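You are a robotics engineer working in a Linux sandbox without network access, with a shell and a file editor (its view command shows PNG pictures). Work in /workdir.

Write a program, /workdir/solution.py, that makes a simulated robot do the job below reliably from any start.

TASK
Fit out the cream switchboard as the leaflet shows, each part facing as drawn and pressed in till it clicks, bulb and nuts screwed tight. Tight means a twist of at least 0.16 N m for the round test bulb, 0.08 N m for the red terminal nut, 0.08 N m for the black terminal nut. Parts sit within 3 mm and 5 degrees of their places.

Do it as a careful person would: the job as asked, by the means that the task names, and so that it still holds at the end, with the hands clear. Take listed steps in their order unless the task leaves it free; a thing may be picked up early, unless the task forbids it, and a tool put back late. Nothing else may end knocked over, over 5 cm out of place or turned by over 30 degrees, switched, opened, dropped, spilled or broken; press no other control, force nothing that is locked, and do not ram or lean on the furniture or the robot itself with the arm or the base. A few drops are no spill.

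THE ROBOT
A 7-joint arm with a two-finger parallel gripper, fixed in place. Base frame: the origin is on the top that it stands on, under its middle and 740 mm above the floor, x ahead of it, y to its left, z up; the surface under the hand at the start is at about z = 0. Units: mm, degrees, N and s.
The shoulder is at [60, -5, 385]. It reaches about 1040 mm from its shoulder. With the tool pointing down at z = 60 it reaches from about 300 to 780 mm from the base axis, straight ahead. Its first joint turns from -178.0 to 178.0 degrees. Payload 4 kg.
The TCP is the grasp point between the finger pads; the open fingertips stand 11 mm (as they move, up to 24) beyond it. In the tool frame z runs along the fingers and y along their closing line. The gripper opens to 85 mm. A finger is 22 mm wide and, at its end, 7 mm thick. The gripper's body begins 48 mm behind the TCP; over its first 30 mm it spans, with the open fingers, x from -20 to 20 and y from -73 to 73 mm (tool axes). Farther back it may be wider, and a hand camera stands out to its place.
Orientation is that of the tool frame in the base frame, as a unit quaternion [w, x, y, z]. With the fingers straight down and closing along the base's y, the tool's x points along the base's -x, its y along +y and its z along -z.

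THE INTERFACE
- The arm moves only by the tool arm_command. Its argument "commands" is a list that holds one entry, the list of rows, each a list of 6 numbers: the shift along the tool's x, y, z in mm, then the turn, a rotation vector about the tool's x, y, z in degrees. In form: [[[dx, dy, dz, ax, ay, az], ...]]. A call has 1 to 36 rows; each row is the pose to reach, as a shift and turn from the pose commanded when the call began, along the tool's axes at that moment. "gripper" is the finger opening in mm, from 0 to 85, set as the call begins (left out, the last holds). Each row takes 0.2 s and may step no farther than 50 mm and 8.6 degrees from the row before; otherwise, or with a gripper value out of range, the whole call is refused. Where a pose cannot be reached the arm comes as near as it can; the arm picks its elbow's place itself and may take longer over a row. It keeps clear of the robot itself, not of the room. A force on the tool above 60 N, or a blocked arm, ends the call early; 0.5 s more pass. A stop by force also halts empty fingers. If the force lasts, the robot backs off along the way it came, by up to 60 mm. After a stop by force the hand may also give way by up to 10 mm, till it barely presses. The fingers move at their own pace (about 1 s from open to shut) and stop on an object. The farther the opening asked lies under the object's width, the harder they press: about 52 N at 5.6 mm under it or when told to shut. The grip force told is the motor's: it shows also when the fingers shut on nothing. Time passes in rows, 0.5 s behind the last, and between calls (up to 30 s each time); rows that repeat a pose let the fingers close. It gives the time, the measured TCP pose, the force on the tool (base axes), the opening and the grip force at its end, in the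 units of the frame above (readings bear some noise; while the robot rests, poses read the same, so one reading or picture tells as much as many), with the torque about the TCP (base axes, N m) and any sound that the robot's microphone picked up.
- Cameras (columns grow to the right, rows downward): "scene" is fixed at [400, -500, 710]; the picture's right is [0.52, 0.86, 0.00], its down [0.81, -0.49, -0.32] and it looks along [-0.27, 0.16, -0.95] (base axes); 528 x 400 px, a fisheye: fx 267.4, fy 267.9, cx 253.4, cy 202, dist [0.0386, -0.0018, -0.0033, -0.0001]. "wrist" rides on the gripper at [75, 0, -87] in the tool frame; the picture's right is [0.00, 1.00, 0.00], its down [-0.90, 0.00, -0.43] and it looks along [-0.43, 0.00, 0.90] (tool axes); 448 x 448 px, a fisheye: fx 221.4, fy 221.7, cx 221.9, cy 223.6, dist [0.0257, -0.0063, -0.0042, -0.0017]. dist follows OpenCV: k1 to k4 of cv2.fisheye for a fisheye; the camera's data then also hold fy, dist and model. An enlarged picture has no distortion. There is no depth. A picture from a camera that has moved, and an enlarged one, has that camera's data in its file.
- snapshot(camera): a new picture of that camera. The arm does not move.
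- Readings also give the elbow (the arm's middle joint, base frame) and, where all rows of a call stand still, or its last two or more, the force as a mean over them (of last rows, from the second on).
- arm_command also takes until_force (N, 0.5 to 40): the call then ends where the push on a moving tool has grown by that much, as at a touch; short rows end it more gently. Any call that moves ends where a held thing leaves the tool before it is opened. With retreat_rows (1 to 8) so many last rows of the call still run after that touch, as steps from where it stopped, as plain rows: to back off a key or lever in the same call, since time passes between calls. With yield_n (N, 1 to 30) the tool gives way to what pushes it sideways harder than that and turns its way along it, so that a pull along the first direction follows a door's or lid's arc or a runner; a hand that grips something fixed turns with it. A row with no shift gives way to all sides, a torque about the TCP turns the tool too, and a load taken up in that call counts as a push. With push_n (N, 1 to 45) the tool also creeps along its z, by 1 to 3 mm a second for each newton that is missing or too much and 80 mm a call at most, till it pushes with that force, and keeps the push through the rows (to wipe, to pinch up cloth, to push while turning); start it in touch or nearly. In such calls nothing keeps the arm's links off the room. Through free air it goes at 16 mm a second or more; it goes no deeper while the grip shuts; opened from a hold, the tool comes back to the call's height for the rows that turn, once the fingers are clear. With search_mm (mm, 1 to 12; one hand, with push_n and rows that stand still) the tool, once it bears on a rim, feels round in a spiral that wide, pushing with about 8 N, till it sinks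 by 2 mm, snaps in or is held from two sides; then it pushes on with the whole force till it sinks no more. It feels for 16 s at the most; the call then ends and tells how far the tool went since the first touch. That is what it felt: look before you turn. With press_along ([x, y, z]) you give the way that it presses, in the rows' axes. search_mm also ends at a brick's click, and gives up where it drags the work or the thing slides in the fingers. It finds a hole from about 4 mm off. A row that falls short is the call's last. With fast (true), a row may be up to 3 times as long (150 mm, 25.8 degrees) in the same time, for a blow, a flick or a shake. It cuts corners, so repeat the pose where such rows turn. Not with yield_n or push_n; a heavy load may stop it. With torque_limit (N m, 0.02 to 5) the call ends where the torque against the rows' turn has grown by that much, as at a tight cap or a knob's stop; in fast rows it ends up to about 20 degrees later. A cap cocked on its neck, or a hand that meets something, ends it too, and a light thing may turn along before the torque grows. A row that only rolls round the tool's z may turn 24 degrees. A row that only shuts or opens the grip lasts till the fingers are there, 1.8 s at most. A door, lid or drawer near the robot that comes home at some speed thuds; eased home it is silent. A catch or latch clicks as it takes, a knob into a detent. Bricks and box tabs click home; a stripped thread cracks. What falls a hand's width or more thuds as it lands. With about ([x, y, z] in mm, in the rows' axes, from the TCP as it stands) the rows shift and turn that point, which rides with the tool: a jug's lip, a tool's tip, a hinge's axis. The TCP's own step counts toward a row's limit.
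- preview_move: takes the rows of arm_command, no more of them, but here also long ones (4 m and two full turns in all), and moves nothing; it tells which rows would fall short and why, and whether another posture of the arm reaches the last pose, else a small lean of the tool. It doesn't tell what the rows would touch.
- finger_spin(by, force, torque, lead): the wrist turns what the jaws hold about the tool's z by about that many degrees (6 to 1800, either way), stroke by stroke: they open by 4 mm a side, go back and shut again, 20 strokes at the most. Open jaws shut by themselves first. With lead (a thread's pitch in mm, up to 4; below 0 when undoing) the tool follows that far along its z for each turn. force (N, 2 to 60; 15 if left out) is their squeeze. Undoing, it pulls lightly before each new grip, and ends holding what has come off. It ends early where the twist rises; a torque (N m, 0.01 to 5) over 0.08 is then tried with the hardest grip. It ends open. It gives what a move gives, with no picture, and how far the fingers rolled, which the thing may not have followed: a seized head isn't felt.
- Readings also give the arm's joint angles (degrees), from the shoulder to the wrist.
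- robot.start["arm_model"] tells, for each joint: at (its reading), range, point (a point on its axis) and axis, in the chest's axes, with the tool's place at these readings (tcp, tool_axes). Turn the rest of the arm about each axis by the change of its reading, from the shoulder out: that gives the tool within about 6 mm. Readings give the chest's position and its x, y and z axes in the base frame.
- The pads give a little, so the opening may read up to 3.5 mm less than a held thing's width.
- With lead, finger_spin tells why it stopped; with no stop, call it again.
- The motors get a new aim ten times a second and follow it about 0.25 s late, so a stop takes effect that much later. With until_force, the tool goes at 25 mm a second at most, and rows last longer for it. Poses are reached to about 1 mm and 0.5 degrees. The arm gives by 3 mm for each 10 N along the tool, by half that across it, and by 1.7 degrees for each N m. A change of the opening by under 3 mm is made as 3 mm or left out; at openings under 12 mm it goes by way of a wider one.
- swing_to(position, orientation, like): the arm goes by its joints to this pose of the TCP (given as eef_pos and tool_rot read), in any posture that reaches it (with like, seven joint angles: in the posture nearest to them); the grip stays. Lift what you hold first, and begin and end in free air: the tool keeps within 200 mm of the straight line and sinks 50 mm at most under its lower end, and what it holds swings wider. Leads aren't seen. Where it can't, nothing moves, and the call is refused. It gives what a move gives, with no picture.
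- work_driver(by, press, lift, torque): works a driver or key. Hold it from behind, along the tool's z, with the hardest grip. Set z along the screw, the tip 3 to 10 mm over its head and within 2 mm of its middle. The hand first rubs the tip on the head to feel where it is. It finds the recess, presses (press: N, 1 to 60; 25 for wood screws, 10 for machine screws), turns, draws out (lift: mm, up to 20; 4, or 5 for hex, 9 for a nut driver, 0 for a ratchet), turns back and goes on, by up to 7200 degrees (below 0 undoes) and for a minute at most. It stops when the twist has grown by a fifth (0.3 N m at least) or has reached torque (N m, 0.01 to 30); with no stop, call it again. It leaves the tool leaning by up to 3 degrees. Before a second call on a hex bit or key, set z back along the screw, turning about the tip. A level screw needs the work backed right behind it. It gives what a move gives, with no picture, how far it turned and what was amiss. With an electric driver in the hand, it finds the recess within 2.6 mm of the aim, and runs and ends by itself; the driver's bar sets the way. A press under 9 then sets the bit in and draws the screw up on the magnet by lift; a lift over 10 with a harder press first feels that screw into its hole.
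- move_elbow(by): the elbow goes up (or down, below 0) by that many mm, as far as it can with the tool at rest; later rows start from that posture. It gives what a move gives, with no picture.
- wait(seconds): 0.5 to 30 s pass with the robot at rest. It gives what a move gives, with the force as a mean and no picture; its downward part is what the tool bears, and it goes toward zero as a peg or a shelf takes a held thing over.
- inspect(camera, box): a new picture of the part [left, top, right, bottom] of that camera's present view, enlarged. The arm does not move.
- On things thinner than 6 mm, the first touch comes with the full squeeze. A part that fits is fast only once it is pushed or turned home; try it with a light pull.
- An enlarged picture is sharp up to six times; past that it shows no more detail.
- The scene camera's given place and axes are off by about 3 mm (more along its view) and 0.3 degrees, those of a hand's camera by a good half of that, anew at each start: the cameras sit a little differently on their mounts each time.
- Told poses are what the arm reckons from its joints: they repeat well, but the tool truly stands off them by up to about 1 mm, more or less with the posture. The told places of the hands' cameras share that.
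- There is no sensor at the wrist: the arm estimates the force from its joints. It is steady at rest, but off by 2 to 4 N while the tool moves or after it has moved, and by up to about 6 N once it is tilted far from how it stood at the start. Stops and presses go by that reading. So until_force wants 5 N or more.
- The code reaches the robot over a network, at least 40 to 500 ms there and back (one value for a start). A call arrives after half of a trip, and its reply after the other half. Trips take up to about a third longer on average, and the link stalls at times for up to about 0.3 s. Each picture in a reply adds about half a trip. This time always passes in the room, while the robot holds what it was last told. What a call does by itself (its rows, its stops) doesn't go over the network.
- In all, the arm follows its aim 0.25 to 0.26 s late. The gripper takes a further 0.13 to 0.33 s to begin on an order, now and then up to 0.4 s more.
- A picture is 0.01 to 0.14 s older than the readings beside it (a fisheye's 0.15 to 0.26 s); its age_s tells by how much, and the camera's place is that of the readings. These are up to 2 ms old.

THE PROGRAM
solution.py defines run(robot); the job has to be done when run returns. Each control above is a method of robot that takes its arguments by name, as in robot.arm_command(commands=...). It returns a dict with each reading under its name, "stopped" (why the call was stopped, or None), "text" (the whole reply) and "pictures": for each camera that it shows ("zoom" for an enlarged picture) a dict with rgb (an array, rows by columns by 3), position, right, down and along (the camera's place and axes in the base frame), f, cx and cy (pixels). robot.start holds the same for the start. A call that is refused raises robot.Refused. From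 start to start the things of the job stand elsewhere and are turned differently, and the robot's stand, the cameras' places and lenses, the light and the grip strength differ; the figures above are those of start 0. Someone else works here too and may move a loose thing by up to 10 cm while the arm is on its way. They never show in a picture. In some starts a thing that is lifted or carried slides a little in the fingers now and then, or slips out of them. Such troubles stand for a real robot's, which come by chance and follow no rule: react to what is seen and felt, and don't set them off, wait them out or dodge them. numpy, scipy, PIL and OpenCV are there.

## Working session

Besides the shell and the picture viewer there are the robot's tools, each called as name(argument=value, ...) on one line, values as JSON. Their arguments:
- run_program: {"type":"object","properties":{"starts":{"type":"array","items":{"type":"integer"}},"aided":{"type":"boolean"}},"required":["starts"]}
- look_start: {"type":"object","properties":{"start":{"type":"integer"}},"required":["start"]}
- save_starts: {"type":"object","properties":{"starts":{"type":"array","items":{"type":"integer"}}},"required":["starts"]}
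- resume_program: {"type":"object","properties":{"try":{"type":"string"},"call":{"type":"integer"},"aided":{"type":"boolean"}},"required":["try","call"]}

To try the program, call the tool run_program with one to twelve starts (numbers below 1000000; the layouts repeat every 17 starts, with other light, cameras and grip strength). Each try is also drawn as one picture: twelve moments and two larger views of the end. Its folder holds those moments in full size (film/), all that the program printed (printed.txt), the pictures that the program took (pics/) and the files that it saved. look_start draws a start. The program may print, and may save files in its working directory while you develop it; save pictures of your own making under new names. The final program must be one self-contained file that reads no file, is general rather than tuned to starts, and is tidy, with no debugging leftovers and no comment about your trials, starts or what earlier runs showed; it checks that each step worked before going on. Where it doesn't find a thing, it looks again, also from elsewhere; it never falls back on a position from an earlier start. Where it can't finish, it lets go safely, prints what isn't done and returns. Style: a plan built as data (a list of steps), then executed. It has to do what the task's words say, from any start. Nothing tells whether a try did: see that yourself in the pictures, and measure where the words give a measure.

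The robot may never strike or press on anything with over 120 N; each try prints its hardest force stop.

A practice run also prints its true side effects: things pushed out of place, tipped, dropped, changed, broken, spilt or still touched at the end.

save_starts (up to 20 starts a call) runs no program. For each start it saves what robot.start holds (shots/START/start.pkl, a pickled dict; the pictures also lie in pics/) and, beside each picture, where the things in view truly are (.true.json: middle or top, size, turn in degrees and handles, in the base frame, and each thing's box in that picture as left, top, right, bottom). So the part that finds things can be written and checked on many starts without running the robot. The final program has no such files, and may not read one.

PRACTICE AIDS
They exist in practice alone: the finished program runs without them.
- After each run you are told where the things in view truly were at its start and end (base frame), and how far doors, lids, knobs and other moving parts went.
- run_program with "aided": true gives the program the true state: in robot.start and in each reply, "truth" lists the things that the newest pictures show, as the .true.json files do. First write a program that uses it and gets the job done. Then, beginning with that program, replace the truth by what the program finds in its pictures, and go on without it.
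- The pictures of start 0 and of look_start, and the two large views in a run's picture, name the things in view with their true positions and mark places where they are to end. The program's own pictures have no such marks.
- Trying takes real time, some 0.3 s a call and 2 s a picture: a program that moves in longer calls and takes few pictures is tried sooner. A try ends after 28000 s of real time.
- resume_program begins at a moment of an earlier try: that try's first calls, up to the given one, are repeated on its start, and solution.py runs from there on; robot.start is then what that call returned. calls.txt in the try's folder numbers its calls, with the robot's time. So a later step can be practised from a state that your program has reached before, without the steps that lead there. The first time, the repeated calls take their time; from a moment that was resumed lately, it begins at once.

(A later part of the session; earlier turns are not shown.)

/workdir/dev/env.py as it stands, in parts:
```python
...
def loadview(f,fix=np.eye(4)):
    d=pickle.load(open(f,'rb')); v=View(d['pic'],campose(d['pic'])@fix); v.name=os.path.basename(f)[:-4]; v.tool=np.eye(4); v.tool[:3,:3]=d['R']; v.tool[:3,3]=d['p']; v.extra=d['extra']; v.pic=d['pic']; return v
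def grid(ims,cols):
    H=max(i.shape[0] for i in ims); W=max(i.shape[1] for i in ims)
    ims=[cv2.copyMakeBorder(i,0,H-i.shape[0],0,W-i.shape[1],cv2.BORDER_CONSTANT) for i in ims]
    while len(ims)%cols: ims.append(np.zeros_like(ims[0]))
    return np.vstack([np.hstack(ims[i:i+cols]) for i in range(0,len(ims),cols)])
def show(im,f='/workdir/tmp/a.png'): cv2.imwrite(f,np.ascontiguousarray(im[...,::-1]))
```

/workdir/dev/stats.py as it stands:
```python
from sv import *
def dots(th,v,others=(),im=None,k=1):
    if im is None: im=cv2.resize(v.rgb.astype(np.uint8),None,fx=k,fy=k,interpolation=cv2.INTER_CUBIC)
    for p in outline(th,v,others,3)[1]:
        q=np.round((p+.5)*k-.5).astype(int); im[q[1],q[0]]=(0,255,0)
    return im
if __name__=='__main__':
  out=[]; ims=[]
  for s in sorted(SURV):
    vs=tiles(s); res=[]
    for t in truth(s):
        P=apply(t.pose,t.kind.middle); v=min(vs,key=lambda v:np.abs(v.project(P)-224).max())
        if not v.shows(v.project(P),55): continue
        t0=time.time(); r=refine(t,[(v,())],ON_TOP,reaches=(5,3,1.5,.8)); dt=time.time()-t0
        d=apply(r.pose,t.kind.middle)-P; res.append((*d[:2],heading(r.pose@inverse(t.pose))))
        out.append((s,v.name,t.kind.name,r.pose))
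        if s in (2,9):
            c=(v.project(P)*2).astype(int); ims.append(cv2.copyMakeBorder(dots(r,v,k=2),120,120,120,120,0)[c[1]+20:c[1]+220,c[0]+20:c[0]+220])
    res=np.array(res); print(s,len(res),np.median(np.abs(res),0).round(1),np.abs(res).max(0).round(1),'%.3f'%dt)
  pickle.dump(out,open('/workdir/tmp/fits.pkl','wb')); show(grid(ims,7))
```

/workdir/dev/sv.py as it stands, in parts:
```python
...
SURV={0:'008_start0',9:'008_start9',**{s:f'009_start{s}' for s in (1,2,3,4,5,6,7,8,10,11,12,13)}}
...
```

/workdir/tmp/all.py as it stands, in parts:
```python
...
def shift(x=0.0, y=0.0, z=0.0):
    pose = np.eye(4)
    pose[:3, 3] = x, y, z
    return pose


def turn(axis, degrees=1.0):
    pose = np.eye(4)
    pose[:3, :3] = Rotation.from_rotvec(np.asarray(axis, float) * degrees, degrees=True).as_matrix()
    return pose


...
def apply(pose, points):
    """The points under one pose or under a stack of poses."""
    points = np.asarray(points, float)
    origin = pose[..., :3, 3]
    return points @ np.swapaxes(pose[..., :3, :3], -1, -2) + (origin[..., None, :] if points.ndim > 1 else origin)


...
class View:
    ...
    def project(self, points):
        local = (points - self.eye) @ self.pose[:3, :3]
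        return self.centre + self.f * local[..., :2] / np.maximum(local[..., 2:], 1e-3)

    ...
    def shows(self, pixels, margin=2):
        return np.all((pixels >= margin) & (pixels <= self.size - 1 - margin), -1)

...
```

```bash
cd /workdir && cat src/f_bench.py src/g_job.py
```

```text
# ---------------------------------------------------------------------------------------------------------------------
# Knowing the work place
# ---------------------------------------------------------------------------------------------------------------------

STATIONS = [(x, y) for x, ys in ((360, (-160, 200)), (-20, (200, -160)), (-400, (200, -160))) for y in ys]
SURVEY_HEIGHT = 560.0
SURVEY_HALF = 220.0
SPOT_PITCH = 10.0


def square(plane, half):
    return apply(plane, np.insert(lattice((-half, -half), (half, half), half), 2, 0, axis=1))


def disc(diameter):
    return cv2.getStructuringElement(cv2.MORPH_ELLIPSE, (diameter, diameter))


class Bench:
    """What stands where, the looks that find it out, and the arm's ways between it all."""

    def __init__(self, arm):
        self.arm = arm
        self.room = [Thing(TABLE, np.eye(4)), Thing(ROBOT, np.eye(4))]
        self.board = self.rack = None
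        self.fitted, self.loose, self.clutter = [], [], []
        self.held = None
        self.bare = set()

    def known(self, but=None):
        return [thing for thing in (*self.room, self.board, self.rack, *self.fitted, *self.loose) if thing and thing is not but]

    def obstacles(self, but=None):
        return self.known(but) + self.clutter

    def in_hand(self):
        return replace(self.held, pose=self.arm.pose @ self.held.pose)

    def floor_under(self, part):
        return part.middle[2] - trace([*self.room, self.board, self.rack], part.middle, -Z[None])[0][0]

    def travel(self, joints):
        """Swings to a posture by a free way; if there is none from here, from higher up."""
        cloud = hand_balls(round(self.arm.gap))
        if self.held:
            cloud = np.concatenate([cloud, balls(self.held.corners, 3)])
        for _ in range(3):
            route = plan_route(self.arm.joints, joints, cloud, self.obstacles())
            if route:
                for posture in route:
                    self.arm.swing(posture)
                return
            self.arm.feel(shift(z=40) @ self.arm.pose)
        raise Setback("there is no free way for the arm")

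    def sight(self, points, but=None):
        """A view of the points, and the things other than `but` that may show in it."""
        view = self.arm.look(points)
        if view is None:
            raise Setback("the camera cannot see the place")
        others = self.known(but) + [Thing(finger_solids(self.arm.gap) + PALM, self.arm.pose)]
        return view, others + ([self.in_hand()] if self.held and but is not self.held else [])

    def look_down(self, spot, height, spins=(0, 90, 180, 270)):
        """Brings the hand camera to this height, as nearly over the spot as is easy, and aims it there."""
        way = spot[:2] - SHOULDER[:2]
        bearing = np.degrees(np.arctan2(way[1], way[0]))
        tools, costs = [], []
        for swerve, radius, spin in itertools.product(range(-45, 46, 15), range(240, 601, 60), spins):
            eye = SHOULDER * (1, 1, 0) + apply(turn(Z, bearing + swerve), radius * X) + height * Z
            along = unit(spot - eye)
            across = unit(np.cross(along, apply(turn(Z, bearing + swerve + spin), X)))
            tools.append(frame(np.cross(across, along), across, along, eye) @ turn(Y, 5) @ shift(*-self.arm.mount[:3, 3]))
            costs.append((angle(along, -Z) / 14) ** 2)
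        effort, joints = ease(np.array(tools), 0)
        costs = effort + costs + np.abs(joints - self.arm.joints).max(1) / 90
        options = [Stand(tools[k], None, joints[k], costs[k]) for k in np.argsort(costs)]
        stand = roomiest(options, 85, [replace(thing, doubt=thing.doubt + 25) for thing in self.obstacles()], 20)
        if not stand:
            raise Setback("there is no place to look from")
        self.travel(stand.joints)
        self.arm.rest()

    def locate(self, kind, spots, reach):
        """Finds a large thing near one of the spots."""
        for spot in spots:
            try:
                self.look_down(spot, SURVEY_HEIGHT)
                view, others = self.sight(square(shift(*spot), reach + 0.6 * kind.radius))
            except Setback:
                continue
            patch = Patch(view, others, shift(*spot), reach + 1.6 * kind.radius + 40, 6.0)
            thing = best_match(patch, search(patch, [kind], reach, 4)).thing
            match = judge(patch, refine(thing, [(view, others)], ON_TOP, reaches=(6, 4, 3)))
            if match.good:
                return match.thing
        raise Setback(f"the {kind.name} is not to be seen")

    def calibrate(self):
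        """Finds the board's exact pose, and how the camera truly sits on the hand, from views all round the board."""
        spot, sights = self.board.middle, []
        for height, spin in ((SURVEY_HEIGHT, 0), (340, 0), (340, 90), (SURVEY_HEIGHT, 180), (340, 180), (340, 270)):
            try:
                self.look_down(spot, height, [spin])
                sights.append(self.sight(self.board.corners, self.board))
            except Setback:
                continue
        told = [view.pose for view, _ in sights]
        doubts, twists = np.array([10, 10, 0.3, 0.03, 0.03, 3, 1.5, 1.5, 2, 0.25, 0.25, 0.25]), np.zeros(12)
        start = self.board.pose
        for reach in (6, 4, 2.5, 1.5, 1.5):
            twists += solve([edge_equations(self.board, *sight, reach, spot) for sight in sights], doubts, -twists)
            self.board.pose = moved(start, twists[:6], spot)
            self.arm.mount_error = shift(*twists[6:9]) @ turn(twists[9:])
            for (view, _), pose in zip(sights, told):
                view.pose = pose @ self.arm.mount_error

    def explore(self):
        """Finds the board, the leaflet, the rack and the loose things."""
        self.clutter = [Thing([block("unseen", 4000, 4000, 0, 300)], np.eye(4))]
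        self.arm.glide(shift(z=max(420 - self.arm.pose[2, 3], 0)) @ self.arm.pose, gripper=85)
        self.board = self.locate(BOARD, [apply(turn(Z, bearing), 340 * X) for bearing in (10, -30, 50, -70, 90)], 190)
        self.room.append(Thing(WALLS, self.board.pose))
        leaflet = self.locate(LEAFLET, apply(self.board.pose, [[0, 200, 0], [-200, 200, 0], [200, 200, 0]]), 130)
        self.room.append(Thing(LEAFLET_STAND, leaflet.pose, 6.0))
        self.clutter = [Thing([block("unseen", 4000, 4000, 0, 150)], np.eye(4))]
        self.calibrate()
        self.rack = self.locate(RACK, apply(self.board.pose, [[x, y, 0] for y in (100, -130) for x in (-330, 330)]), 130)
        self.clutter = []
        self.survey_all()

    def survey_all(self, offset=(0, 0), until=lambda: False):
        for x, y in STATIONS:
            if not until():
                self.survey(apply(self.board.pose, [x + offset[0], y + offset[1], 0]))

    def survey(self, spot, on_board=False):
        """Looks down on the table round the spot, and notes anew all that lies there."""
        plane = shift(*spot[:2], BOARD_TOP) @ turn(Z, heading(self.board.pose))
        self.arm.grip(85)
        try:
            self.look_down(spot * (1, 1, 0), SURVEY_HEIGHT)
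        except Setback:
            return
        eye = (self.arm.pose @ self.arm.mount)[:3, 3]
        floor = shift(z=-BOARD_TOP) @ plane
        plane = shift(*(eye - floor[:3, 3]) * BOARD_TOP / eye[2]) @ floor
        half = SURVEY_HALF * (1 - BOARD_TOP / eye[2])
        blinds = [*self.room, self.board, Thing(finger_solids(85) + PALM, self.arm.pose)]
        for things in (self.loose, self.clutter):
            things[:] = [thing for thing in things if np.abs(apply(inverse(floor), thing.middle)[:2]).max() > SURVEY_HALF - 35
                         or trace(blinds, eye, (thing.middle - eye)[None])[0][0] < 1]
        patches = []
        for x, y in itertools.product((-0.5, 0.5), repeat=2):
            try:
                patches.append(Patch(*self.sight(square(plane @ shift(x * half, y * half), 0.55 * half)), plane, half, 2.0))
            except Setback:
                continue
        if patches:
            self.sort_out(patches, on_board)

    def sort_out(self, patches, on_board):
        """Takes a closer picture of all that stands out in the patches; what is no part is noted as clutter."""
        ground, cell, eye = patches[0].ground, patches[0].cell, patches[0].view.eye
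        seen = np.any([patch.open for patch in patches], 0) & (on_board | (ground[..., 2] < 1))
        odds = np.max([np.delete(patch.odds, [CHANNEL["table"]], 0).max(0) for patch in patches], 0)
        odd = ((cv2.GaussianBlur(np.maximum(odds, 0), (0, 0), 1.5) > 0.5) & seen).astype(np.uint8)
        spots = np.round(ground[..., :2] / SPOT_PITCH).astype(int)
        self.bare |= set(map(tuple, spots[seen & (ground[..., 2] < 1)].tolist()))
        self.bare -= set(map(tuple, spots[odd > 0].tolist()))
        odd[cv2.dilate(cv2.morphologyEx(odd, cv2.MORPH_OPEN, disc(45)), disc(9)) > 0] = 0
        for _ in range(40):
            thickness = cv2.distanceTransform(np.pad(odd, 1), cv2.DIST_L2, 5)[1:-1, 1:-1] * cell
            peak = np.unravel_index(cv2.GaussianBlur(thickness, (0, 0), 2).argmax(), odd.shape)
            if thickness[peak] < 5:
                break
            spot = ground[peak] + (eye - ground[peak]) * (1, 1, 0) * 12 / eye[2]
            match = self.identify(spot)
            done = np.linalg.norm(ground - ground[peak], axis=-1) < thickness[peak] + (6 if match else 16)
            if match:
                self.loose.append(replace(match.thing, doubt=2.0))
                covered = np.isfinite(trace([match.thing], eye, patches[0].rays)[0]).reshape(odd.shape)
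                done |= cv2.dilate(covered.astype(np.uint8), disc(7)) > 0
            elif spot[2] < 1:
                rim = cv2.convexHull(ground[done & (odd > 0)][:, :2].astype(np.float32))[:, 0]
                height = np.clip(4 * thickness[peak], 20, 150)
                self.clutter.append(Thing([Solid("clutter", [[*xy, z] for xy in rim for z in (0, height)])], np.eye(4), 3.0))
            odd[done] = 0

    def identify(self, spot):
        """The part that lies at the spot, if there is one."""
        try:
            view, others = self.sight(square(shift(*spot) @ shift(z=12), 58))
        except Setback:
            return None
        match = recognise(view, others, spot, KINDS)
        twin = any(np.linalg.norm(thing.middle - match.thing.middle) < 18 for thing in self.loose)
        return match if match.good and not twin else None

    def free_spots(self, count):
        """Roomy places of the bare table that are easy to work at, well apart from each other."""
        cells = np.array(sorted(self.bare))
        low = cells.min(0) - 1
        bare = np.zeros(cells.max(0) - low + 2, np.uint8)
        bare[tuple((cells - low).T)] = 1
        margin = cv2.distanceTransform(bare, cv2.DIST_L2, 5)[tuple((cells - low).T)] * SPOT_PITCH
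        spots = np.insert(cells * SPOT_PITCH, 2, 0, axis=1)
        cost = ((np.linalg.norm(spots[:, :2] - SHOULDER[:2], axis=1) - 420) / 130) ** 2 + 3 * (70 / np.minimum(margin, 110)) ** 2
        cost += np.linalg.norm(spots - self.board.pose[:3, 3], axis=1) / 400
        above_table, chosen = self.obstacles()[1:], []
        for k in np.argsort(cost)[:1500]:
            if len(chosen) < count and margin[k] > 35 and all(np.linalg.norm(spots[k] - spot) > 70 for spot in chosen):
                if clearance(balls(spots[k] + [[0, 0, 10], [0, 0, 40]], 0), above_table, 50) >= 50:
                    chosen.append(spots[k])
        return chosen

    def lift_off(self, part):
        """Notes that a loose part no longer lies where it did."""
        self.loose.remove(part)
        if self.floor_under(part) < 1:
            cells = lattice(*(part.middle[:2] + np.array([[-1], [1]]) * (part.kind.radius + 8)), SPOT_PITCH / 2)
            self.bare |= set(map(tuple, np.round(cells / SPOT_PITCH).astype(int).tolist()))


# ---------------------------------------------------------------------------------------------------------------------
# The job
# ---------------------------------------------------------------------------------------------------------------------

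SQUEEZE = 8.0
MOST_MOVES = 12


def upright(part):
    return angle(part.pose[:3, 2], Z) < 20


class Fitter:
    """Carries out the steps of the plan."""

    def __init__(self, robot):
        self.arm = Arm(robot)
        self.bench = Bench(self.arm)
        self.hints = {}

    def seat(self, step):
        return self.bench.board.pose @ shift(step.x, step.y, BOARD_TOP + step.z)

    def fit(self, step):
        """Brings a part of the step's kind home, by as many moves as it takes; tells whether it is."""
        for _ in range(MOST_MOVES):
            try:
                if self.move(step):
                    return True
            except Setback as setback:
                print(f"{step.kind.name}: {setback}; trying anew")
                self.recover()
            except LookupError as lack:
                print(f"{step.kind.name}: {lack}")
                break
        return False

    def move(self, step):
        """One move: into the seat if the part can be held for that, else to where it can; tells whether it is home."""
        bench, kind, seat = self.bench, step.kind, self.seat(step)
        parts = self.find(step)
        for part in filter(upright, parts):
            carry = self.plan(part, seat @ kind.spins, seat[2, 3], bool(kind.pitch))
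            if carry:
                return self.pick(part, carry) and self.insert(step, carry)
        for part in parts:
            for goals, floor, support in self.halfway_places(part):
                carry = self.plan(part, goals, floor)
                if carry:
                    if self.pick(part, carry):
                        self.set_down(carry, support)
                    return False
        bench.survey(parts[0].middle)
        raise Setback("the hand has no room to take it")

    def plan(self, part, goals, floor, axial=False):
        return plan_carry(part.kind, part.pose, goals, (self.bench.floor_under(part), floor), self.bench.obstacles(part), axial)

    def find(self, step):
        """The loose parts of the step's kind, surest first; looks for one if none is known."""
        bench, kind = self.bench, step.kind

        def parts():
            wanted = sum(other.kind is kind for other in STEPS) - sum(thing.kind is kind for thing in bench.fitted)
            return sorted((part for part in bench.loose if part.kind is kind), key=lambda part: -part.merit)[:wanted]

        hints = self.hints.pop(kind, [])
        for spot in hints:
            bench.survey(spot, on_board=True)
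        if not parts():
            bench.survey(bench.board.middle, on_board=True)
        for offset in ((0, 0), (150, 130), (-150, -130)):
            bench.survey_all(offset, until=parts)
        if not parts():
            raise LookupError("it is nowhere to be seen")
        return parts()

    def halfway_places(self, part):
        """Where to take a part that cannot go into its seat as it lies, best first: goals, their floor, their support."""
        bench, kind = self.bench, part.kind
        if kind is BULB and not upright(part):
            yield bench.rack.pose @ BULB_POCKET @ kind.spins, RACK_TOP, bench.rack
        rests = sorted(kind.rests[2:], key=lambda rest: -rest[2, :3] @ part.pose[2, :3])
        spots = bench.free_spots(4)
        for rest in ([] if kind is BULB else kind.rests[:1]) + rests[:1] + rests[1:3]:
            goals = [shift(*spot) @ turn(Z, yaw) @ rest for spot in spots for yaw in range(0, 360, 30)]
            if goals:
                yield np.array(goals), 0.0, None

    def pick(self, part, carry):
        """Takes the part up; gives False if a close look shows that the move has to be planned anew."""
        arm, bench, hold = self.arm, self.bench, carry.hold
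        arm.grip(hold.opening)
        bench.travel(carry.pick.joints)
        arm.reach(shift(z=HOVER) @ carry.pick.tool)
        arm.rest()
        view, others = bench.sight(self.around(part), part)
        match = confirm(part, view, others, (4, 4, 0.3, 1, 1, 8))
        if not match.good:
            bench.loose.remove(part)
            self.hints[part.kind] = [part.middle]
            raise Setback("it is not where it was seen")
        sources = match.thing.pose @ part.kind.spins
        source = min(sources, key=lambda pose: np.linalg.norm(rotvec(inverse(pose) @ carry.pick.part)))
        change = np.linalg.norm(apply(source, part.kind.corners) - apply(carry.pick.part, part.kind.corners), axis=1).max()
        part.pose, part.doubt = match.thing.pose, 1.0
        tool = source @ hold.tool
        if change > 8 or clearance(placed_balls(tool, hand_balls(hold.opening)), bench.obstacles(part)[1:], 5) < 0:
            return False
        arm.reach(shift(z=HOVER - 10) @ tool, 1.0)
        if arm.feel(tool) > 2.5:
            bench.loose.remove(part)
            self.hints[part.kind] = [part.middle]
            raise Setback("the hand met something on its way down")
        arm.grip(hold.width - SQUEEZE)
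        bench.lift_off(part)
        bench.held = replace(part, pose=inverse(arm.pose) @ source)
        self.hints[part.kind] = [part.middle]
        self.check_grip(hold)
        arm.glide(shift(z=HOVER) @ arm.pose, 12)
        self.check_grip(hold)
        return True

    @staticmethod
    def around(part, margin=10):
        return part.middle + (part.corners - part.middle) * (1 + margin / part.kind.radius)

    def check_grip(self, hold):
        if abs(self.arm.gap - hold.width) > 3.5:
            raise Setback("it is not between the fingers as it should be")

    def bring(self, carry, support, entry):
        """Brings the held part just over its goal on the support; gives the tool pose that puts it there."""
        arm, bench = self.arm, self.bench
        bench.travel(carry.put.joints)
        goal, target = carry.put.part, carry.put.tool
        for rise in (HOVER, entry + 6):
            arm.reach(shift(z=rise) @ target, 1.0) if rise == HOVER else arm.feel(shift(z=rise) @ target)
            arm.rest()
            self.check_grip(carry.hold)
            part = bench.in_hand()
            view, others = bench.sight(self.around(part), bench.held)
            part, support_share = measure_in_hand(part, arm.pose, view, others[-1:])
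            if support_share < 0.4:
                raise Setback("it does not sit in the fingers as it should")
            bench.held = replace(part, pose=inverse(arm.pose) @ part.pose)
            if support and rise == HOVER:
                goal = self.sight_goal(goal, support)
            target = goal @ inverse(bench.held.pose)
            if part.kind.pitch and support is bench.board:
                lead = part.kind.corners[:, 2].min() * Z
                plumb = goal @ inverse(carry.put.part) @ carry.put.tool
                target = shift(*apply(goal, lead) - apply(plumb @ bench.held.pose, lead)) @ plumb
        return goal, target

    def sight_goal(self, goal, support):
        """The goal on the board or the rack, set right by a look at what is round it."""
        bench = self.bench
        near = [part for part in bench.fitted if support is bench.board and np.linalg.norm(part.middle - goal[:3, 3]) < 110]
        whole = Thing(support.solids + [solid.placed(inverse(support.pose) @ part.pose) for part in near for solid in part.solids],
                      support.pose)
        view, others = bench.sight(square(goal, 75), support)
        others = [thing for thing in others if thing not in near]
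        doubts = (1, 1, 0.4, 0.02, 0.02, 0.1) if support is bench.board else (4, 4, 0.4, 0.02, 0.02, 2)
        seen = refine(whole, [(view, others)], doubts, reaches=(2 * doubts[0], 1.5, 1, 0.7))
        return seen.pose @ inverse(support.pose) @ goal

    def set_down(self, carry, support):
        """Stands the held part on the table or in the rack."""
        goal, target = self.bring(carry, support, 15 if support else 2)
        left = self.arm.feel(shift(z=-2.5) @ target, 5)
        if left > 7:
            self.hints[self.bench.held.kind] = [goal[:3, 3]]
            raise Setback("something is in the way where it was to stand")
        self.bench.loose.append(replace(self.let_go(carry.hold.opening), pose=goal, doubt=2.0))

    def let_go(self, opening):
        """Opens the fingers and lifts the hand off; gives the part as it was left."""
        part, self.bench.held = self.bench.in_hand(), None
        self.hints.pop(part.kind, None)
        self.arm.grip(opening)
        self.arm.glide(shift(z=HOVER) @ self.arm.pose, 12)
        return part

    def insert(self, step, carry):
        """Puts the held part into its seat and makes it fast."""
        arm, bench, kind = self.arm, self.bench, step.kind
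        goal, target = self.bring(carry, bench.board, kind.entry)
        arm.sounds.clear()
        arm.feel(shift(z=-2) @ target)
        if arm.pose[2, 3] - target[2, 3] > kind.entry - 2.5:
            arm.stay(4, push_n=10, search_mm=4, press_along=self.downward())
        if arm.pose[2, 3] - target[2, 3] > kind.entry - 2.5:
            raise Setback("it does not enter its seat")
        self.check_grip(carry.hold)
        if kind.pitch:
            self.screw(kind, target)
        else:
            self.press((20, 34))
        part = replace(self.let_go(max(carry.hold.opening, arm.gap)), pose=self.seat(step) @ inverse(self.seat(step)) @ goal, doubt=0.5)
        bench.fitted.append(part)
        if not kind.pitch and not self.clicked():
            self.press_with_fingertips(part)
        return True

    def downward(self):
        return (-self.arm.pose[2, :3]).tolist()

    def clicked(self):
        return any("snap" in sound or "click" in sound for sound in self.arm.sounds)

    def press(self, forces):
        for force in forces:
            if not self.clicked():
                self.arm.stay(12, push_n=force, press_along=self.downward())

    def press_with_fingertips(self, part):
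        arm, bench, kind = self.arm, self.bench, part.kind
        top = 100 - cast(kind.solids, np.array([0, kind.press_gap / 2 + 3, 100]), -Z[None])[0][0]
        options = [Hold(shift(z=top) @ turn(Z, spin) @ turn(Y, 180 + lean) @ shift(11 * np.sign(-lean), 0, -finger_tip(kind.press_gap)),
                        kind.press_gap, 0) for spin in (0, 180) for lean in (0, -6, 6, -12, 12, -18, 18, -24, 24)]
        choices = sorted(itertools.chain(*stands(options, part.pose @ kind.spins)), key=lambda stand: stand.cost)
        stand = roomiest(choices, round(kind.press_gap), bench.obstacles(part), 14)
        if not stand:
            raise Setback("the hand has no room to press it home")
        arm.grip(kind.press_gap)
        bench.travel(stand.joints)
        arm.reach(shift(z=15) @ stand.tool, 1.0)
        arm.feel(shift(z=-2) @ stand.tool)
        self.press((30, 45))
        arm.glide(shift(z=HOVER) @ arm.pose, 12)

    def screw(self, kind, target):
        """Turns the part till the twist rises to its torque."""
        arm = self.arm
        for _ in range(8):
            stopped = arm.note(arm.robot.finger_spin(by=1080, lead=kind.pitch, torque=kind.torque))
            if stopped:
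                break

    def recover(self):
        """After a setback: lifts the hand, puts down what it still holds and lets go."""
        arm, bench = self.arm, self.bench
        if bench.held:
            self.hints.setdefault(bench.held.kind, []).append(arm.pose[:3, 3])
        bench.held = None
        arm.grip(min(arm.gap + 12, 85))
        arm.glide(shift(z=HOVER) @ arm.pose, 12)


def run(robot):
    fitter = Fitter(robot)
    undone = list(STEPS)
    try:
        fitter.bench.explore()
        for step in STEPS:
            if fitter.fit(step):
                undone.remove(step)
    except Setback as setback:
        print(f"Stopped: {setback}")
    print("Not done: " + ", ".join(step.kind.name for step in undone) if undone else "The switchboard is fitted out.")
```

```bash
cd /workdir && cat dev/env.py dev/loc.py dev/sv.py dev/truthworld.py dev/mk.sh dev/crop.py dev/mont.py; ls runs shots/0 shots/0/pics
```

```text
import sys,pickle,glob,os,time
sys.path.insert(0,'/workdir/dev')
_upto=os.environ.get('UPTO','z')
exec(compile(''.join(open(f).read() for f in sorted(glob.glob('/workdir/src/*.py')) if os.path.basename(f)[0]<=_upto),'/workdir/tmp/all.py','exec'))
open('/workdir/tmp/all.py','w').write(''.join(open(f).read() for f in sorted(glob.glob('/workdir/src/*.py')) if os.path.basename(f)[0]<=_upto))
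def campose(p): 
    T=frame(p['right'],p['down'],p['along'],p['position']); U,_,Vt=np.linalg.svd(T[:3,:3]); T[:3,:3]=U@Vt; return T
def loadview(f,fix=np.eye(4)):
    d=pickle.load(open(f,'rb')); v=View(d['pic'],campose(d['pic'])@fix); v.name=os.path.basename(f)[:-4]; v.tool=np.eye(4); v.tool[:3,:3]=d['R']; v.tool[:3,3]=d['p']; v.extra=d['extra']; v.pic=d['pic']; return v
def grid(ims,cols):
    H=max(i.shape[0] for i in ims); W=max(i.shape[1] for i in ims)
    ims=[cv2.copyMakeBorder(i,0,H-i.shape[0],0,W-i.shape[1],cv2.BORDER_CONSTANT) for i in ims]
    while len(ims)%cols: ims.append(np.zeros_like(ims[0]))
    return np.vstack([np.hstack(ims[i:i+cols]) for i in range(0,len(ims),cols)])
def show(im,f='/workdir/tmp/a.png'): cv2.imwrite(f,np.ascontiguousarray(im[...,::-1]))
from sv import *
from stats import dots
ims=[]
for s in (0,1,3,6,11,13,9,5):
    v=loadview(f'/workdir/runs/{SURV[s]}/over.pkl'); oth=[Thing(TABLE,np.eye(4)),Thing(ROBOT,np.eye(4)),Thing(finger_solids(85)+PALM,v.tool)]
    def loc(kind,spot,reach,v):
        t0=time.time(); patch=Patch(v,oth,shift(*spot),reach+1.6*kind.radius+40,6.0); th=best_match(patch,search(patch,[kind],reach,4)).thing
        m=judge(patch,refine(th,[(v,oth)],ON_TOP,reaches=(6,4,3))); print(s,kind.name,m.thing.pose[:2,3].round(),round(heading(m.thing.pose),1),'p %.2f e %.2f s %.2f'%(m.paint,m.edges,m.shown),m.good,'%.1fs'%(time.time()-t0),end=' | ')
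        P=patch; d,pa=trace([m.thing],v.eye,P.rays); c=np.log(P.rgb+6)@TINTS.T; c=(c-P.table_colour(c)).reshape(-1,3)[(pa==kind.solids[0].paint)&P.open.ravel()]
        if len(c): print(np.median(c,0).round(2))
        return m.thing
    b=loc(BOARD,apply(turn(Z,10),340*X),190,v); im=dots(b,v); oth+=[b,Thing(WALLS,b.pose)]
    v2=loadview(f'/workdir/runs/{SURV[s]}/leaf.pkl'); oth[2]=Thing(finger_solids(85)+PALM,v2.tool)
    l=loc(LEAFLET,apply(b.pose,[0,200,0]),130,v2); oth.append(Thing(LEAFLET_STAND,l.pose)); r=loc(RACK,apply(b.pose,[-330,100,0]),130,v2); ims+=[im,dots(r,v2,im=dots(l,v2))]
show(cv2.resize(grid(ims,4),None,fx=.8,fy=.8))
from truthworld import *
SURV={0:'008_start0',9:'008_start9',**{s:f'009_start{s}' for s in (1,2,3,4,5,6,7,8,10,11,12,13)}}
def tiles(s): return [loadview(f) for f in sorted(glob.glob(f'/workdir/runs/{SURV[s]}/t*.pkl'))]
def crop(v,P,half=42,n=112):
    c=v.project(P); k=half*v.scale(P)*2/n; M=np.array([[k,0,c[0]-k*n/2],[0,k,c[1]-k*n/2]])
    return cv2.warpAffine(v.rgb.astype(np.uint8),M,(n,n),flags=cv2.INTER_CUBIC|cv2.WARP_INVERSE_MAP)
if __name__=='__main__':
    ims=[]
    for s in (0,1,2,4,5,7,8,9,10,12):
        vs=tiles(s); T=truth(s); row=[]
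        for k in (BLACK_SOCKET,BLACK_TERMINAL,BLACK_NUT,PILOT,MAIN,HOLDER,RED_TERMINAL,RED_NUT,KNOB,REGULATOR,PIANO,FUSE_BASE,CARRIER):
            t=[t for t in T if t.kind is k]
            if not t: row.append(np.zeros((112,112,3),np.uint8)); continue
            P=apply(t[0].pose,k.middle); v=min(vs,key=lambda v:np.abs(v.project(P)-224).max()); row.append(crop(v,P))
        ims+=row; print(s,round(v.scale(P),2),end='; ')
    show(grid(ims,13))
from env import *
import json
NAMES={'fan regulator':REGULATOR,'black socket':BLACK_SOCKET,'white socket':WHITE_SOCKET,'bulb holder':HOLDER,'black terminal':BLACK_TERMINAL,'red terminal':RED_TERMINAL,'piano switch':PIANO,'pilot lamp':PILOT,'fuse base':FUSE_BASE,'main switch':MAIN,'green night lamp':NIGHT_LAMP,'round test bulb':BULB,'black terminal nut':BLACK_NUT,'red terminal nut':RED_NUT,'regulator knob':KNOB,'fuse carrier':CARRIER}
def true_pose(t):
    k=NAMES[t['name']]; return shift(*t['centre'][:2])@turn(Z,t['yaw'])@level(k,turn(Y,-t['tilt']))
def level(k,R):
    R=R@shift(*-k.middle); return shift(z=-apply(R,k.corners)[:,2].min())@R
def truth(s):
    seen={}
    for f in glob.glob(f'/workdir/shots/{s}/pics/*.true.json'):
        for t in json.load(open(f))['things']: seen[tuple(t['centre'])]=t
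    return [Thing(NAMES[t['name']].solids,true_pose(t),0,NAMES[t['name']]) for t in seen.values()]
#!/bin/bash
cd /workdir; cat src/*.py "$@" > solution.py; python3 -c "import ast;ast.parse(open('solution.py').read())"
import sys,cv2,numpy as np
sys.path.insert(0,'/workdir/dev'); from mont import load
from env import grid
ims=[]
for a in sys.argv[2:]:
    f,x,y,r=a.split(':'); x,y,r=int(x),int(y),int(r); im=cv2.copyMakeBorder(load(f),r,r,r,r,0)[y:y+2*r,x:x+2*r]
    im=(255*(im/255.)**0.7).astype(np.uint8); ims.append(cv2.resize(im,(350,350),interpolation=cv2.INTER_CUBIC))
cv2.imwrite('/workdir/tmp/a.png',grid(ims,int(sys.argv[1])))
import sys,cv2,pickle,numpy as np
def load(f):
    if f.endswith('.pkl'): return np.ascontiguousarray(pickle.load(open(f,'rb'))['pic']['rgb'][:,:,::-1])
    return cv2.imread(f)
def mont(files,out,cols=3,scale=1.0,rot=False,label=True):
    ims=[]
    for f in files:
        im=load(f)
        if rot: im=np.ascontiguousarray(im[::-1,::-1])
        im=cv2.resize(im,None,fx=scale,fy=scale,interpolation=cv2.INTER_CUBIC if scale>=1 else cv2.INTER_AREA)
        if label: cv2.putText(im,f.split('/')[-1].rsplit('.',1)[0],(3,14),0,0.45,(0,255,255),1)
        ims.append(im)
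    H=max(i.shape[0] for i in ims); W=max(i.shape[1] for i in ims)
    ims=[cv2.copyMakeBorder(i,0,H-i.shape[0],0,W-i.shape[1],cv2.BORDER_CONSTANT) for i in ims]
    while len(ims)%cols: ims.append(np.zeros_like(ims[0]))
    cv2.imwrite(out,np.vstack([np.hstack(ims[i:i+cols]) for i in range(0,len(ims),cols)]))
if __name__=='__main__':
    out,cols,scale=sys.argv[1],int(sys.argv[2]),float(sys.argv[3])
    mont(sys.argv[4:],out,cols,abs(scale),scale<0)
runs:
002_start0
003_start0
004_start0
005_start0
006_start0
007_start0
008_start0
008_start9
009_start1
009_start10
009_start11
009_start12
009_start13
009_start2
009_start3
009_start4
009_start5
009_start6
009_start7
009_start8
010_start0
011_start0
012_start0
013_start0
014_start0
015_start0
016_start0
017_start0
018_start0
019_start0
020_start0

shots/0:
pics
start.pkl

shots/0/pics:
000_scene.json
000_scene.png
000_scene.true.json
000_wrist.json
000_wrist.png
000_wrist.true.json
```

View /workdir/tmp/a.png

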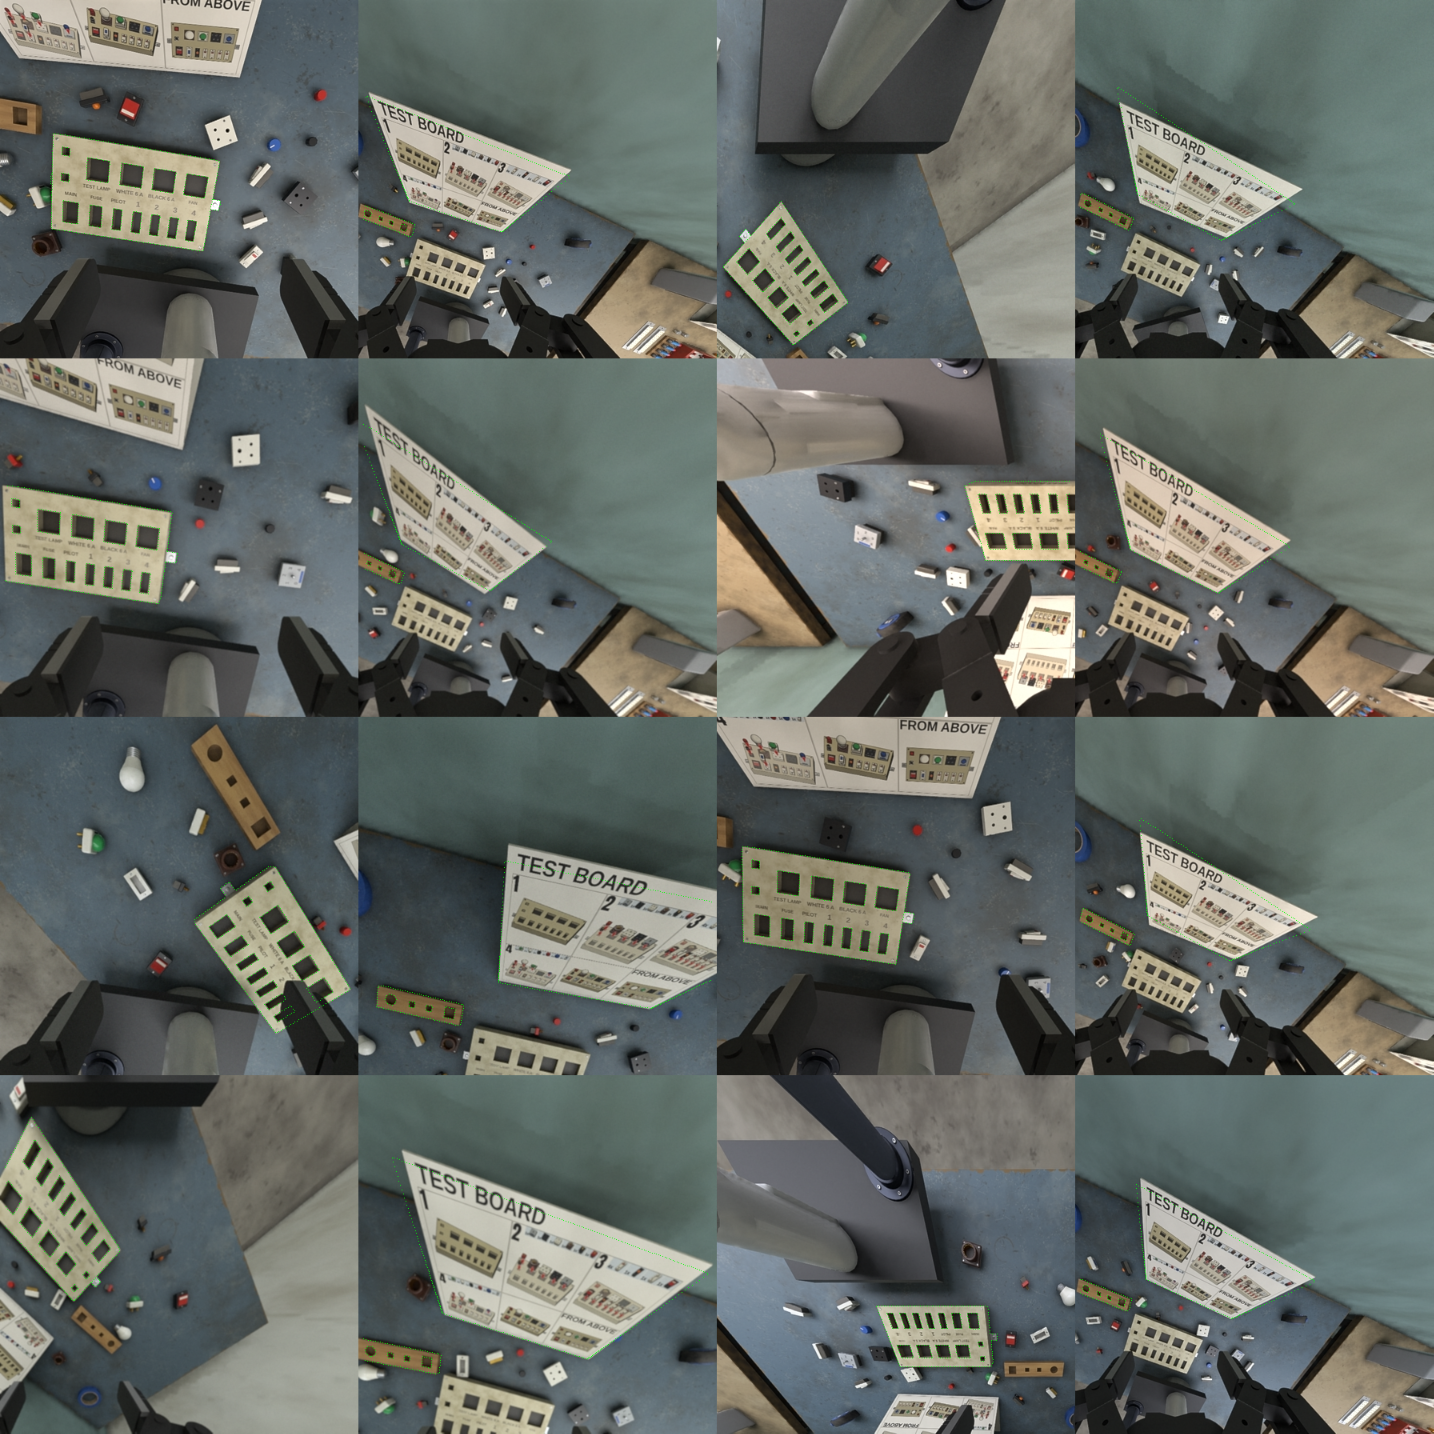

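```bash
cd /workdir/dev && export OMP_NUM_THREADS=1 OPENBLAS_NUM_THREADS=1 && cat > leaf.py <<'E'
from sv import *
from scipy.optimize import least_squares
# corners of the bright sheet by thresholding
data=[]
ims=[]
for s in (0,1,3,6,13,5,2,4,7,8,10,12):
    v=loadview(f'/workdir/runs/{SURV[s]}/leaf.pkl')
    g=v.rgb.min(2); c=np.log(v.rgb+6)
    m=((g>0.72*np.percentile(g,97))).astype(np.uint8)
    n,l,st,_=cv2.connectedComponentsWithStats(cv2.morphologyEx(m,cv2.MORPH_CLOSE,np.ones((5,5))))
    k=1+np.argmax(st[1:,4]); hull=cv2.convexHull(np.argwhere(l==k)[:,::-1].astype(np.float32))
    q=cv2.approxPolyDP(hull,10,True)[:,0]
    im=v.rgb.astype(np.uint8).copy(); cv2.polylines(im,[q.astype(int)],True,(255,0,0),1); ims.append(im)
    if len(q)==4 and v.shows(q,3).all():
        o=np.argsort(q[:,1]+0*q[:,0]); q=np.roll(q,-np.argmin(q[:,0]+q[:,1]),0); data.append((s,v,q))
def res(p):
    W,H,lean,z0=p[:4]; r=[]
    for i,(s,v,q) in enumerate(data):
        x,y,a=p[4+3*i:7+3*i]
        P=apply(shift(x,y,z0)@turn(Z,a)@turn(X,lean),[[-W/2,H,0],[W/2,H,0],[W/2,0,0],[-W/2,0,0]])
        r.append((v.project(P)-q).ravel())
    return np.concatenate(r+[[ (W-420)/1.0]])
p=[420,297,63,8]+[470,200,-90]*len(data)
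f=least_squares(res,p,loss='soft_l1'); print(f.x[:4].round(1)); print([d[0] for d in data]); print(f.x[4:].reshape(-1,3).round(1)); print(np.abs(f.fun).round(1))
show(cv2.resize(grid(ims,4),None,fx=.7,fy=.7))
E
python3 leaf.py; python3 loc.py
```

```text
[420.  303.8  60.5  -0.9]
[0, 1, 3, 6, 13, 5, 2, 4, 10, 12]
[[ 509.7  187.1  -85.5]
 [ 527.6 -187.4 -128.8]
 [ 504.4  292.8  -95.7]
 [ 518.6  232.2  -88.8]
 [ 500.8  150.4  -83.8]
 [ 507.2  110.3  -92.2]
 [ 553.9 -169.5 -135.3]
 [ 476.3  248.1  -92.7]
 [ 514.3  123.1  -84.9]
 [ 470.6 -227.1 -134.9]]
[1.  0.2 0.9 0.6 1.  0.2 0.4 0.4 0.1 0.4 2.  0.  0.7 0.5 3.7 1.1 1.7 0.6
 0.5 0.8 1.4 1.1 0.5 0.5 0.5 0.3 0.  0.3 0.9 0.1 0.5 0.2 0.5 0.7 0.3 0.3
 1.2 0.  4.9 2.2 0.4 0.1 0.  0.1 0.2 0.1 1.1 0.1 1.  0.4 2.8 0.3 0.1 1.1
 0.3 0.6 0.  0.2 0.1 0.1 1.2 0.2 1.6 1.3 0.3 0.3 0.3 0.3 0.5 0.4 1.4 0.5
 0.5 0.3 0.8 0.2 0.9 0.7 1.7 0.7 0. ]
0 switchboard [270. 151.] -90.2 p 0.79 e 0.99 s 1.00 True 0.7s | [ 0.61  0.14 -0.29]
0 leaflet [510. 189.] -86.2 p 0.79 e 0.52 s 0.84 True 0.3s | [ 0.63  0.13 -0.18]
0 rack [385. 462.] 90.6 p 0.75 e 0.85 s 1.00 True 0.1s | [ 0.28  0.32 -0.57]
1 switchboard [368. -17.] -135.0 p 0.83 e 0.98 s 1.00 True 0.6s | [ 0.58  0.15 -0.29]
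1 leaflet [ 545. -173.] -135.9 p 0.76 e 0.41 s 0.87 False 0.3s | [ 0.69  0.13 -0.19]
1 rack [670. 127.] -134.8 p 0.77 e 0.83 s 1.00 True 0.1s | [ 0.27  0.32 -0.56]
3 switchboard [268. 249.] -89.9 p 0.81 e 0.93 s 1.00 True 0.6s | [ 0.56  0.15 -0.3 ]
3 leaflet [508. 282.] -90.4 p 0.74 e 0.42 s 0.84 False 0.3s | [ 0.59  0.13 -0.18]
3 rack [381. 558.] 91.2 p 0.80 e 0.86 s 0.79 True 0.1s | [ 0.22  0.32 -0.57]
6 switchboard [269. 251.] -90.1 p 0.87 e 0.94 s 0.70 True 0.6s | [ 0.42  0.17 -0.33]
6 leaflet [517. 230.] -88.8 p 0.76 e 0.50 s 0.77 True 0.3s | [ 0.64  0.14 -0.2 ]
6 rack [385. 560.] 90.8 p 0.79 e 0.88 s 0.79 True 0.1s | [ 0.19  0.32 -0.57]
11 switchboard [ 222. -156.] -135.0 p 0.82 e 0.98 s 0.85 True 0.6s | [ 0.65  0.15 -0.29]
11 leaflet [ 329. -380.] -131.1 p 0.79 e 0.49 s 0.83 True 0.3s | [ 0.78  0.14 -0.18]
11 rack [527. -13.] -135.0 p 0.80 e 0.77 s 1.00 True 0.1s | [ 0.34  0.33 -0.59]
13 switchboard [269. 200.] -90.0 p 0.82 e 0.99 s 1.00 True 0.6s | [ 0.56  0.15 -0.3 ]
13 leaflet [505. 172.] -90.5 p 0.77 e 0.40 s 0.87 False 0.3s | [ 0.7   0.13 -0.18]
13 rack [384. 515.] -89.5 p 0.76 e 0.89 s 1.00 True 0.1s | [ 0.3   0.32 -0.56]
9 switchboard [298. -87.] -135.0 p 0.77 e 0.99 s 0.96 True 0.7s | [ 0.7   0.15 -0.28]
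9 leaflet [ 470. -259.] -135.7 p 0.76 e 0.44 s 0.81 False 0.4s | [ 0.68  0.13 -0.18]
9 rack [584.  56.] -130.0 p 0.78 e 0.87 s 0.97 True 0.1s | [ 0.3   0.33 -0.58]
5 switchboard [271. 149.] -90.1 p 0.85 e 0.98 s 1.00 True 0.6s | [ 0.55  0.15 -0.3 ]
5 leaflet [507. 110.] -91.7 p 0.79 e 0.51 s 0.86 True 0.3s | [ 0.67  0.13 -0.18]
5 rack [385. 466.] -89.7 p 0.80 e 0.87 s 1.00 True 0.1s | [ 0.31  0.33 -0.57]
```

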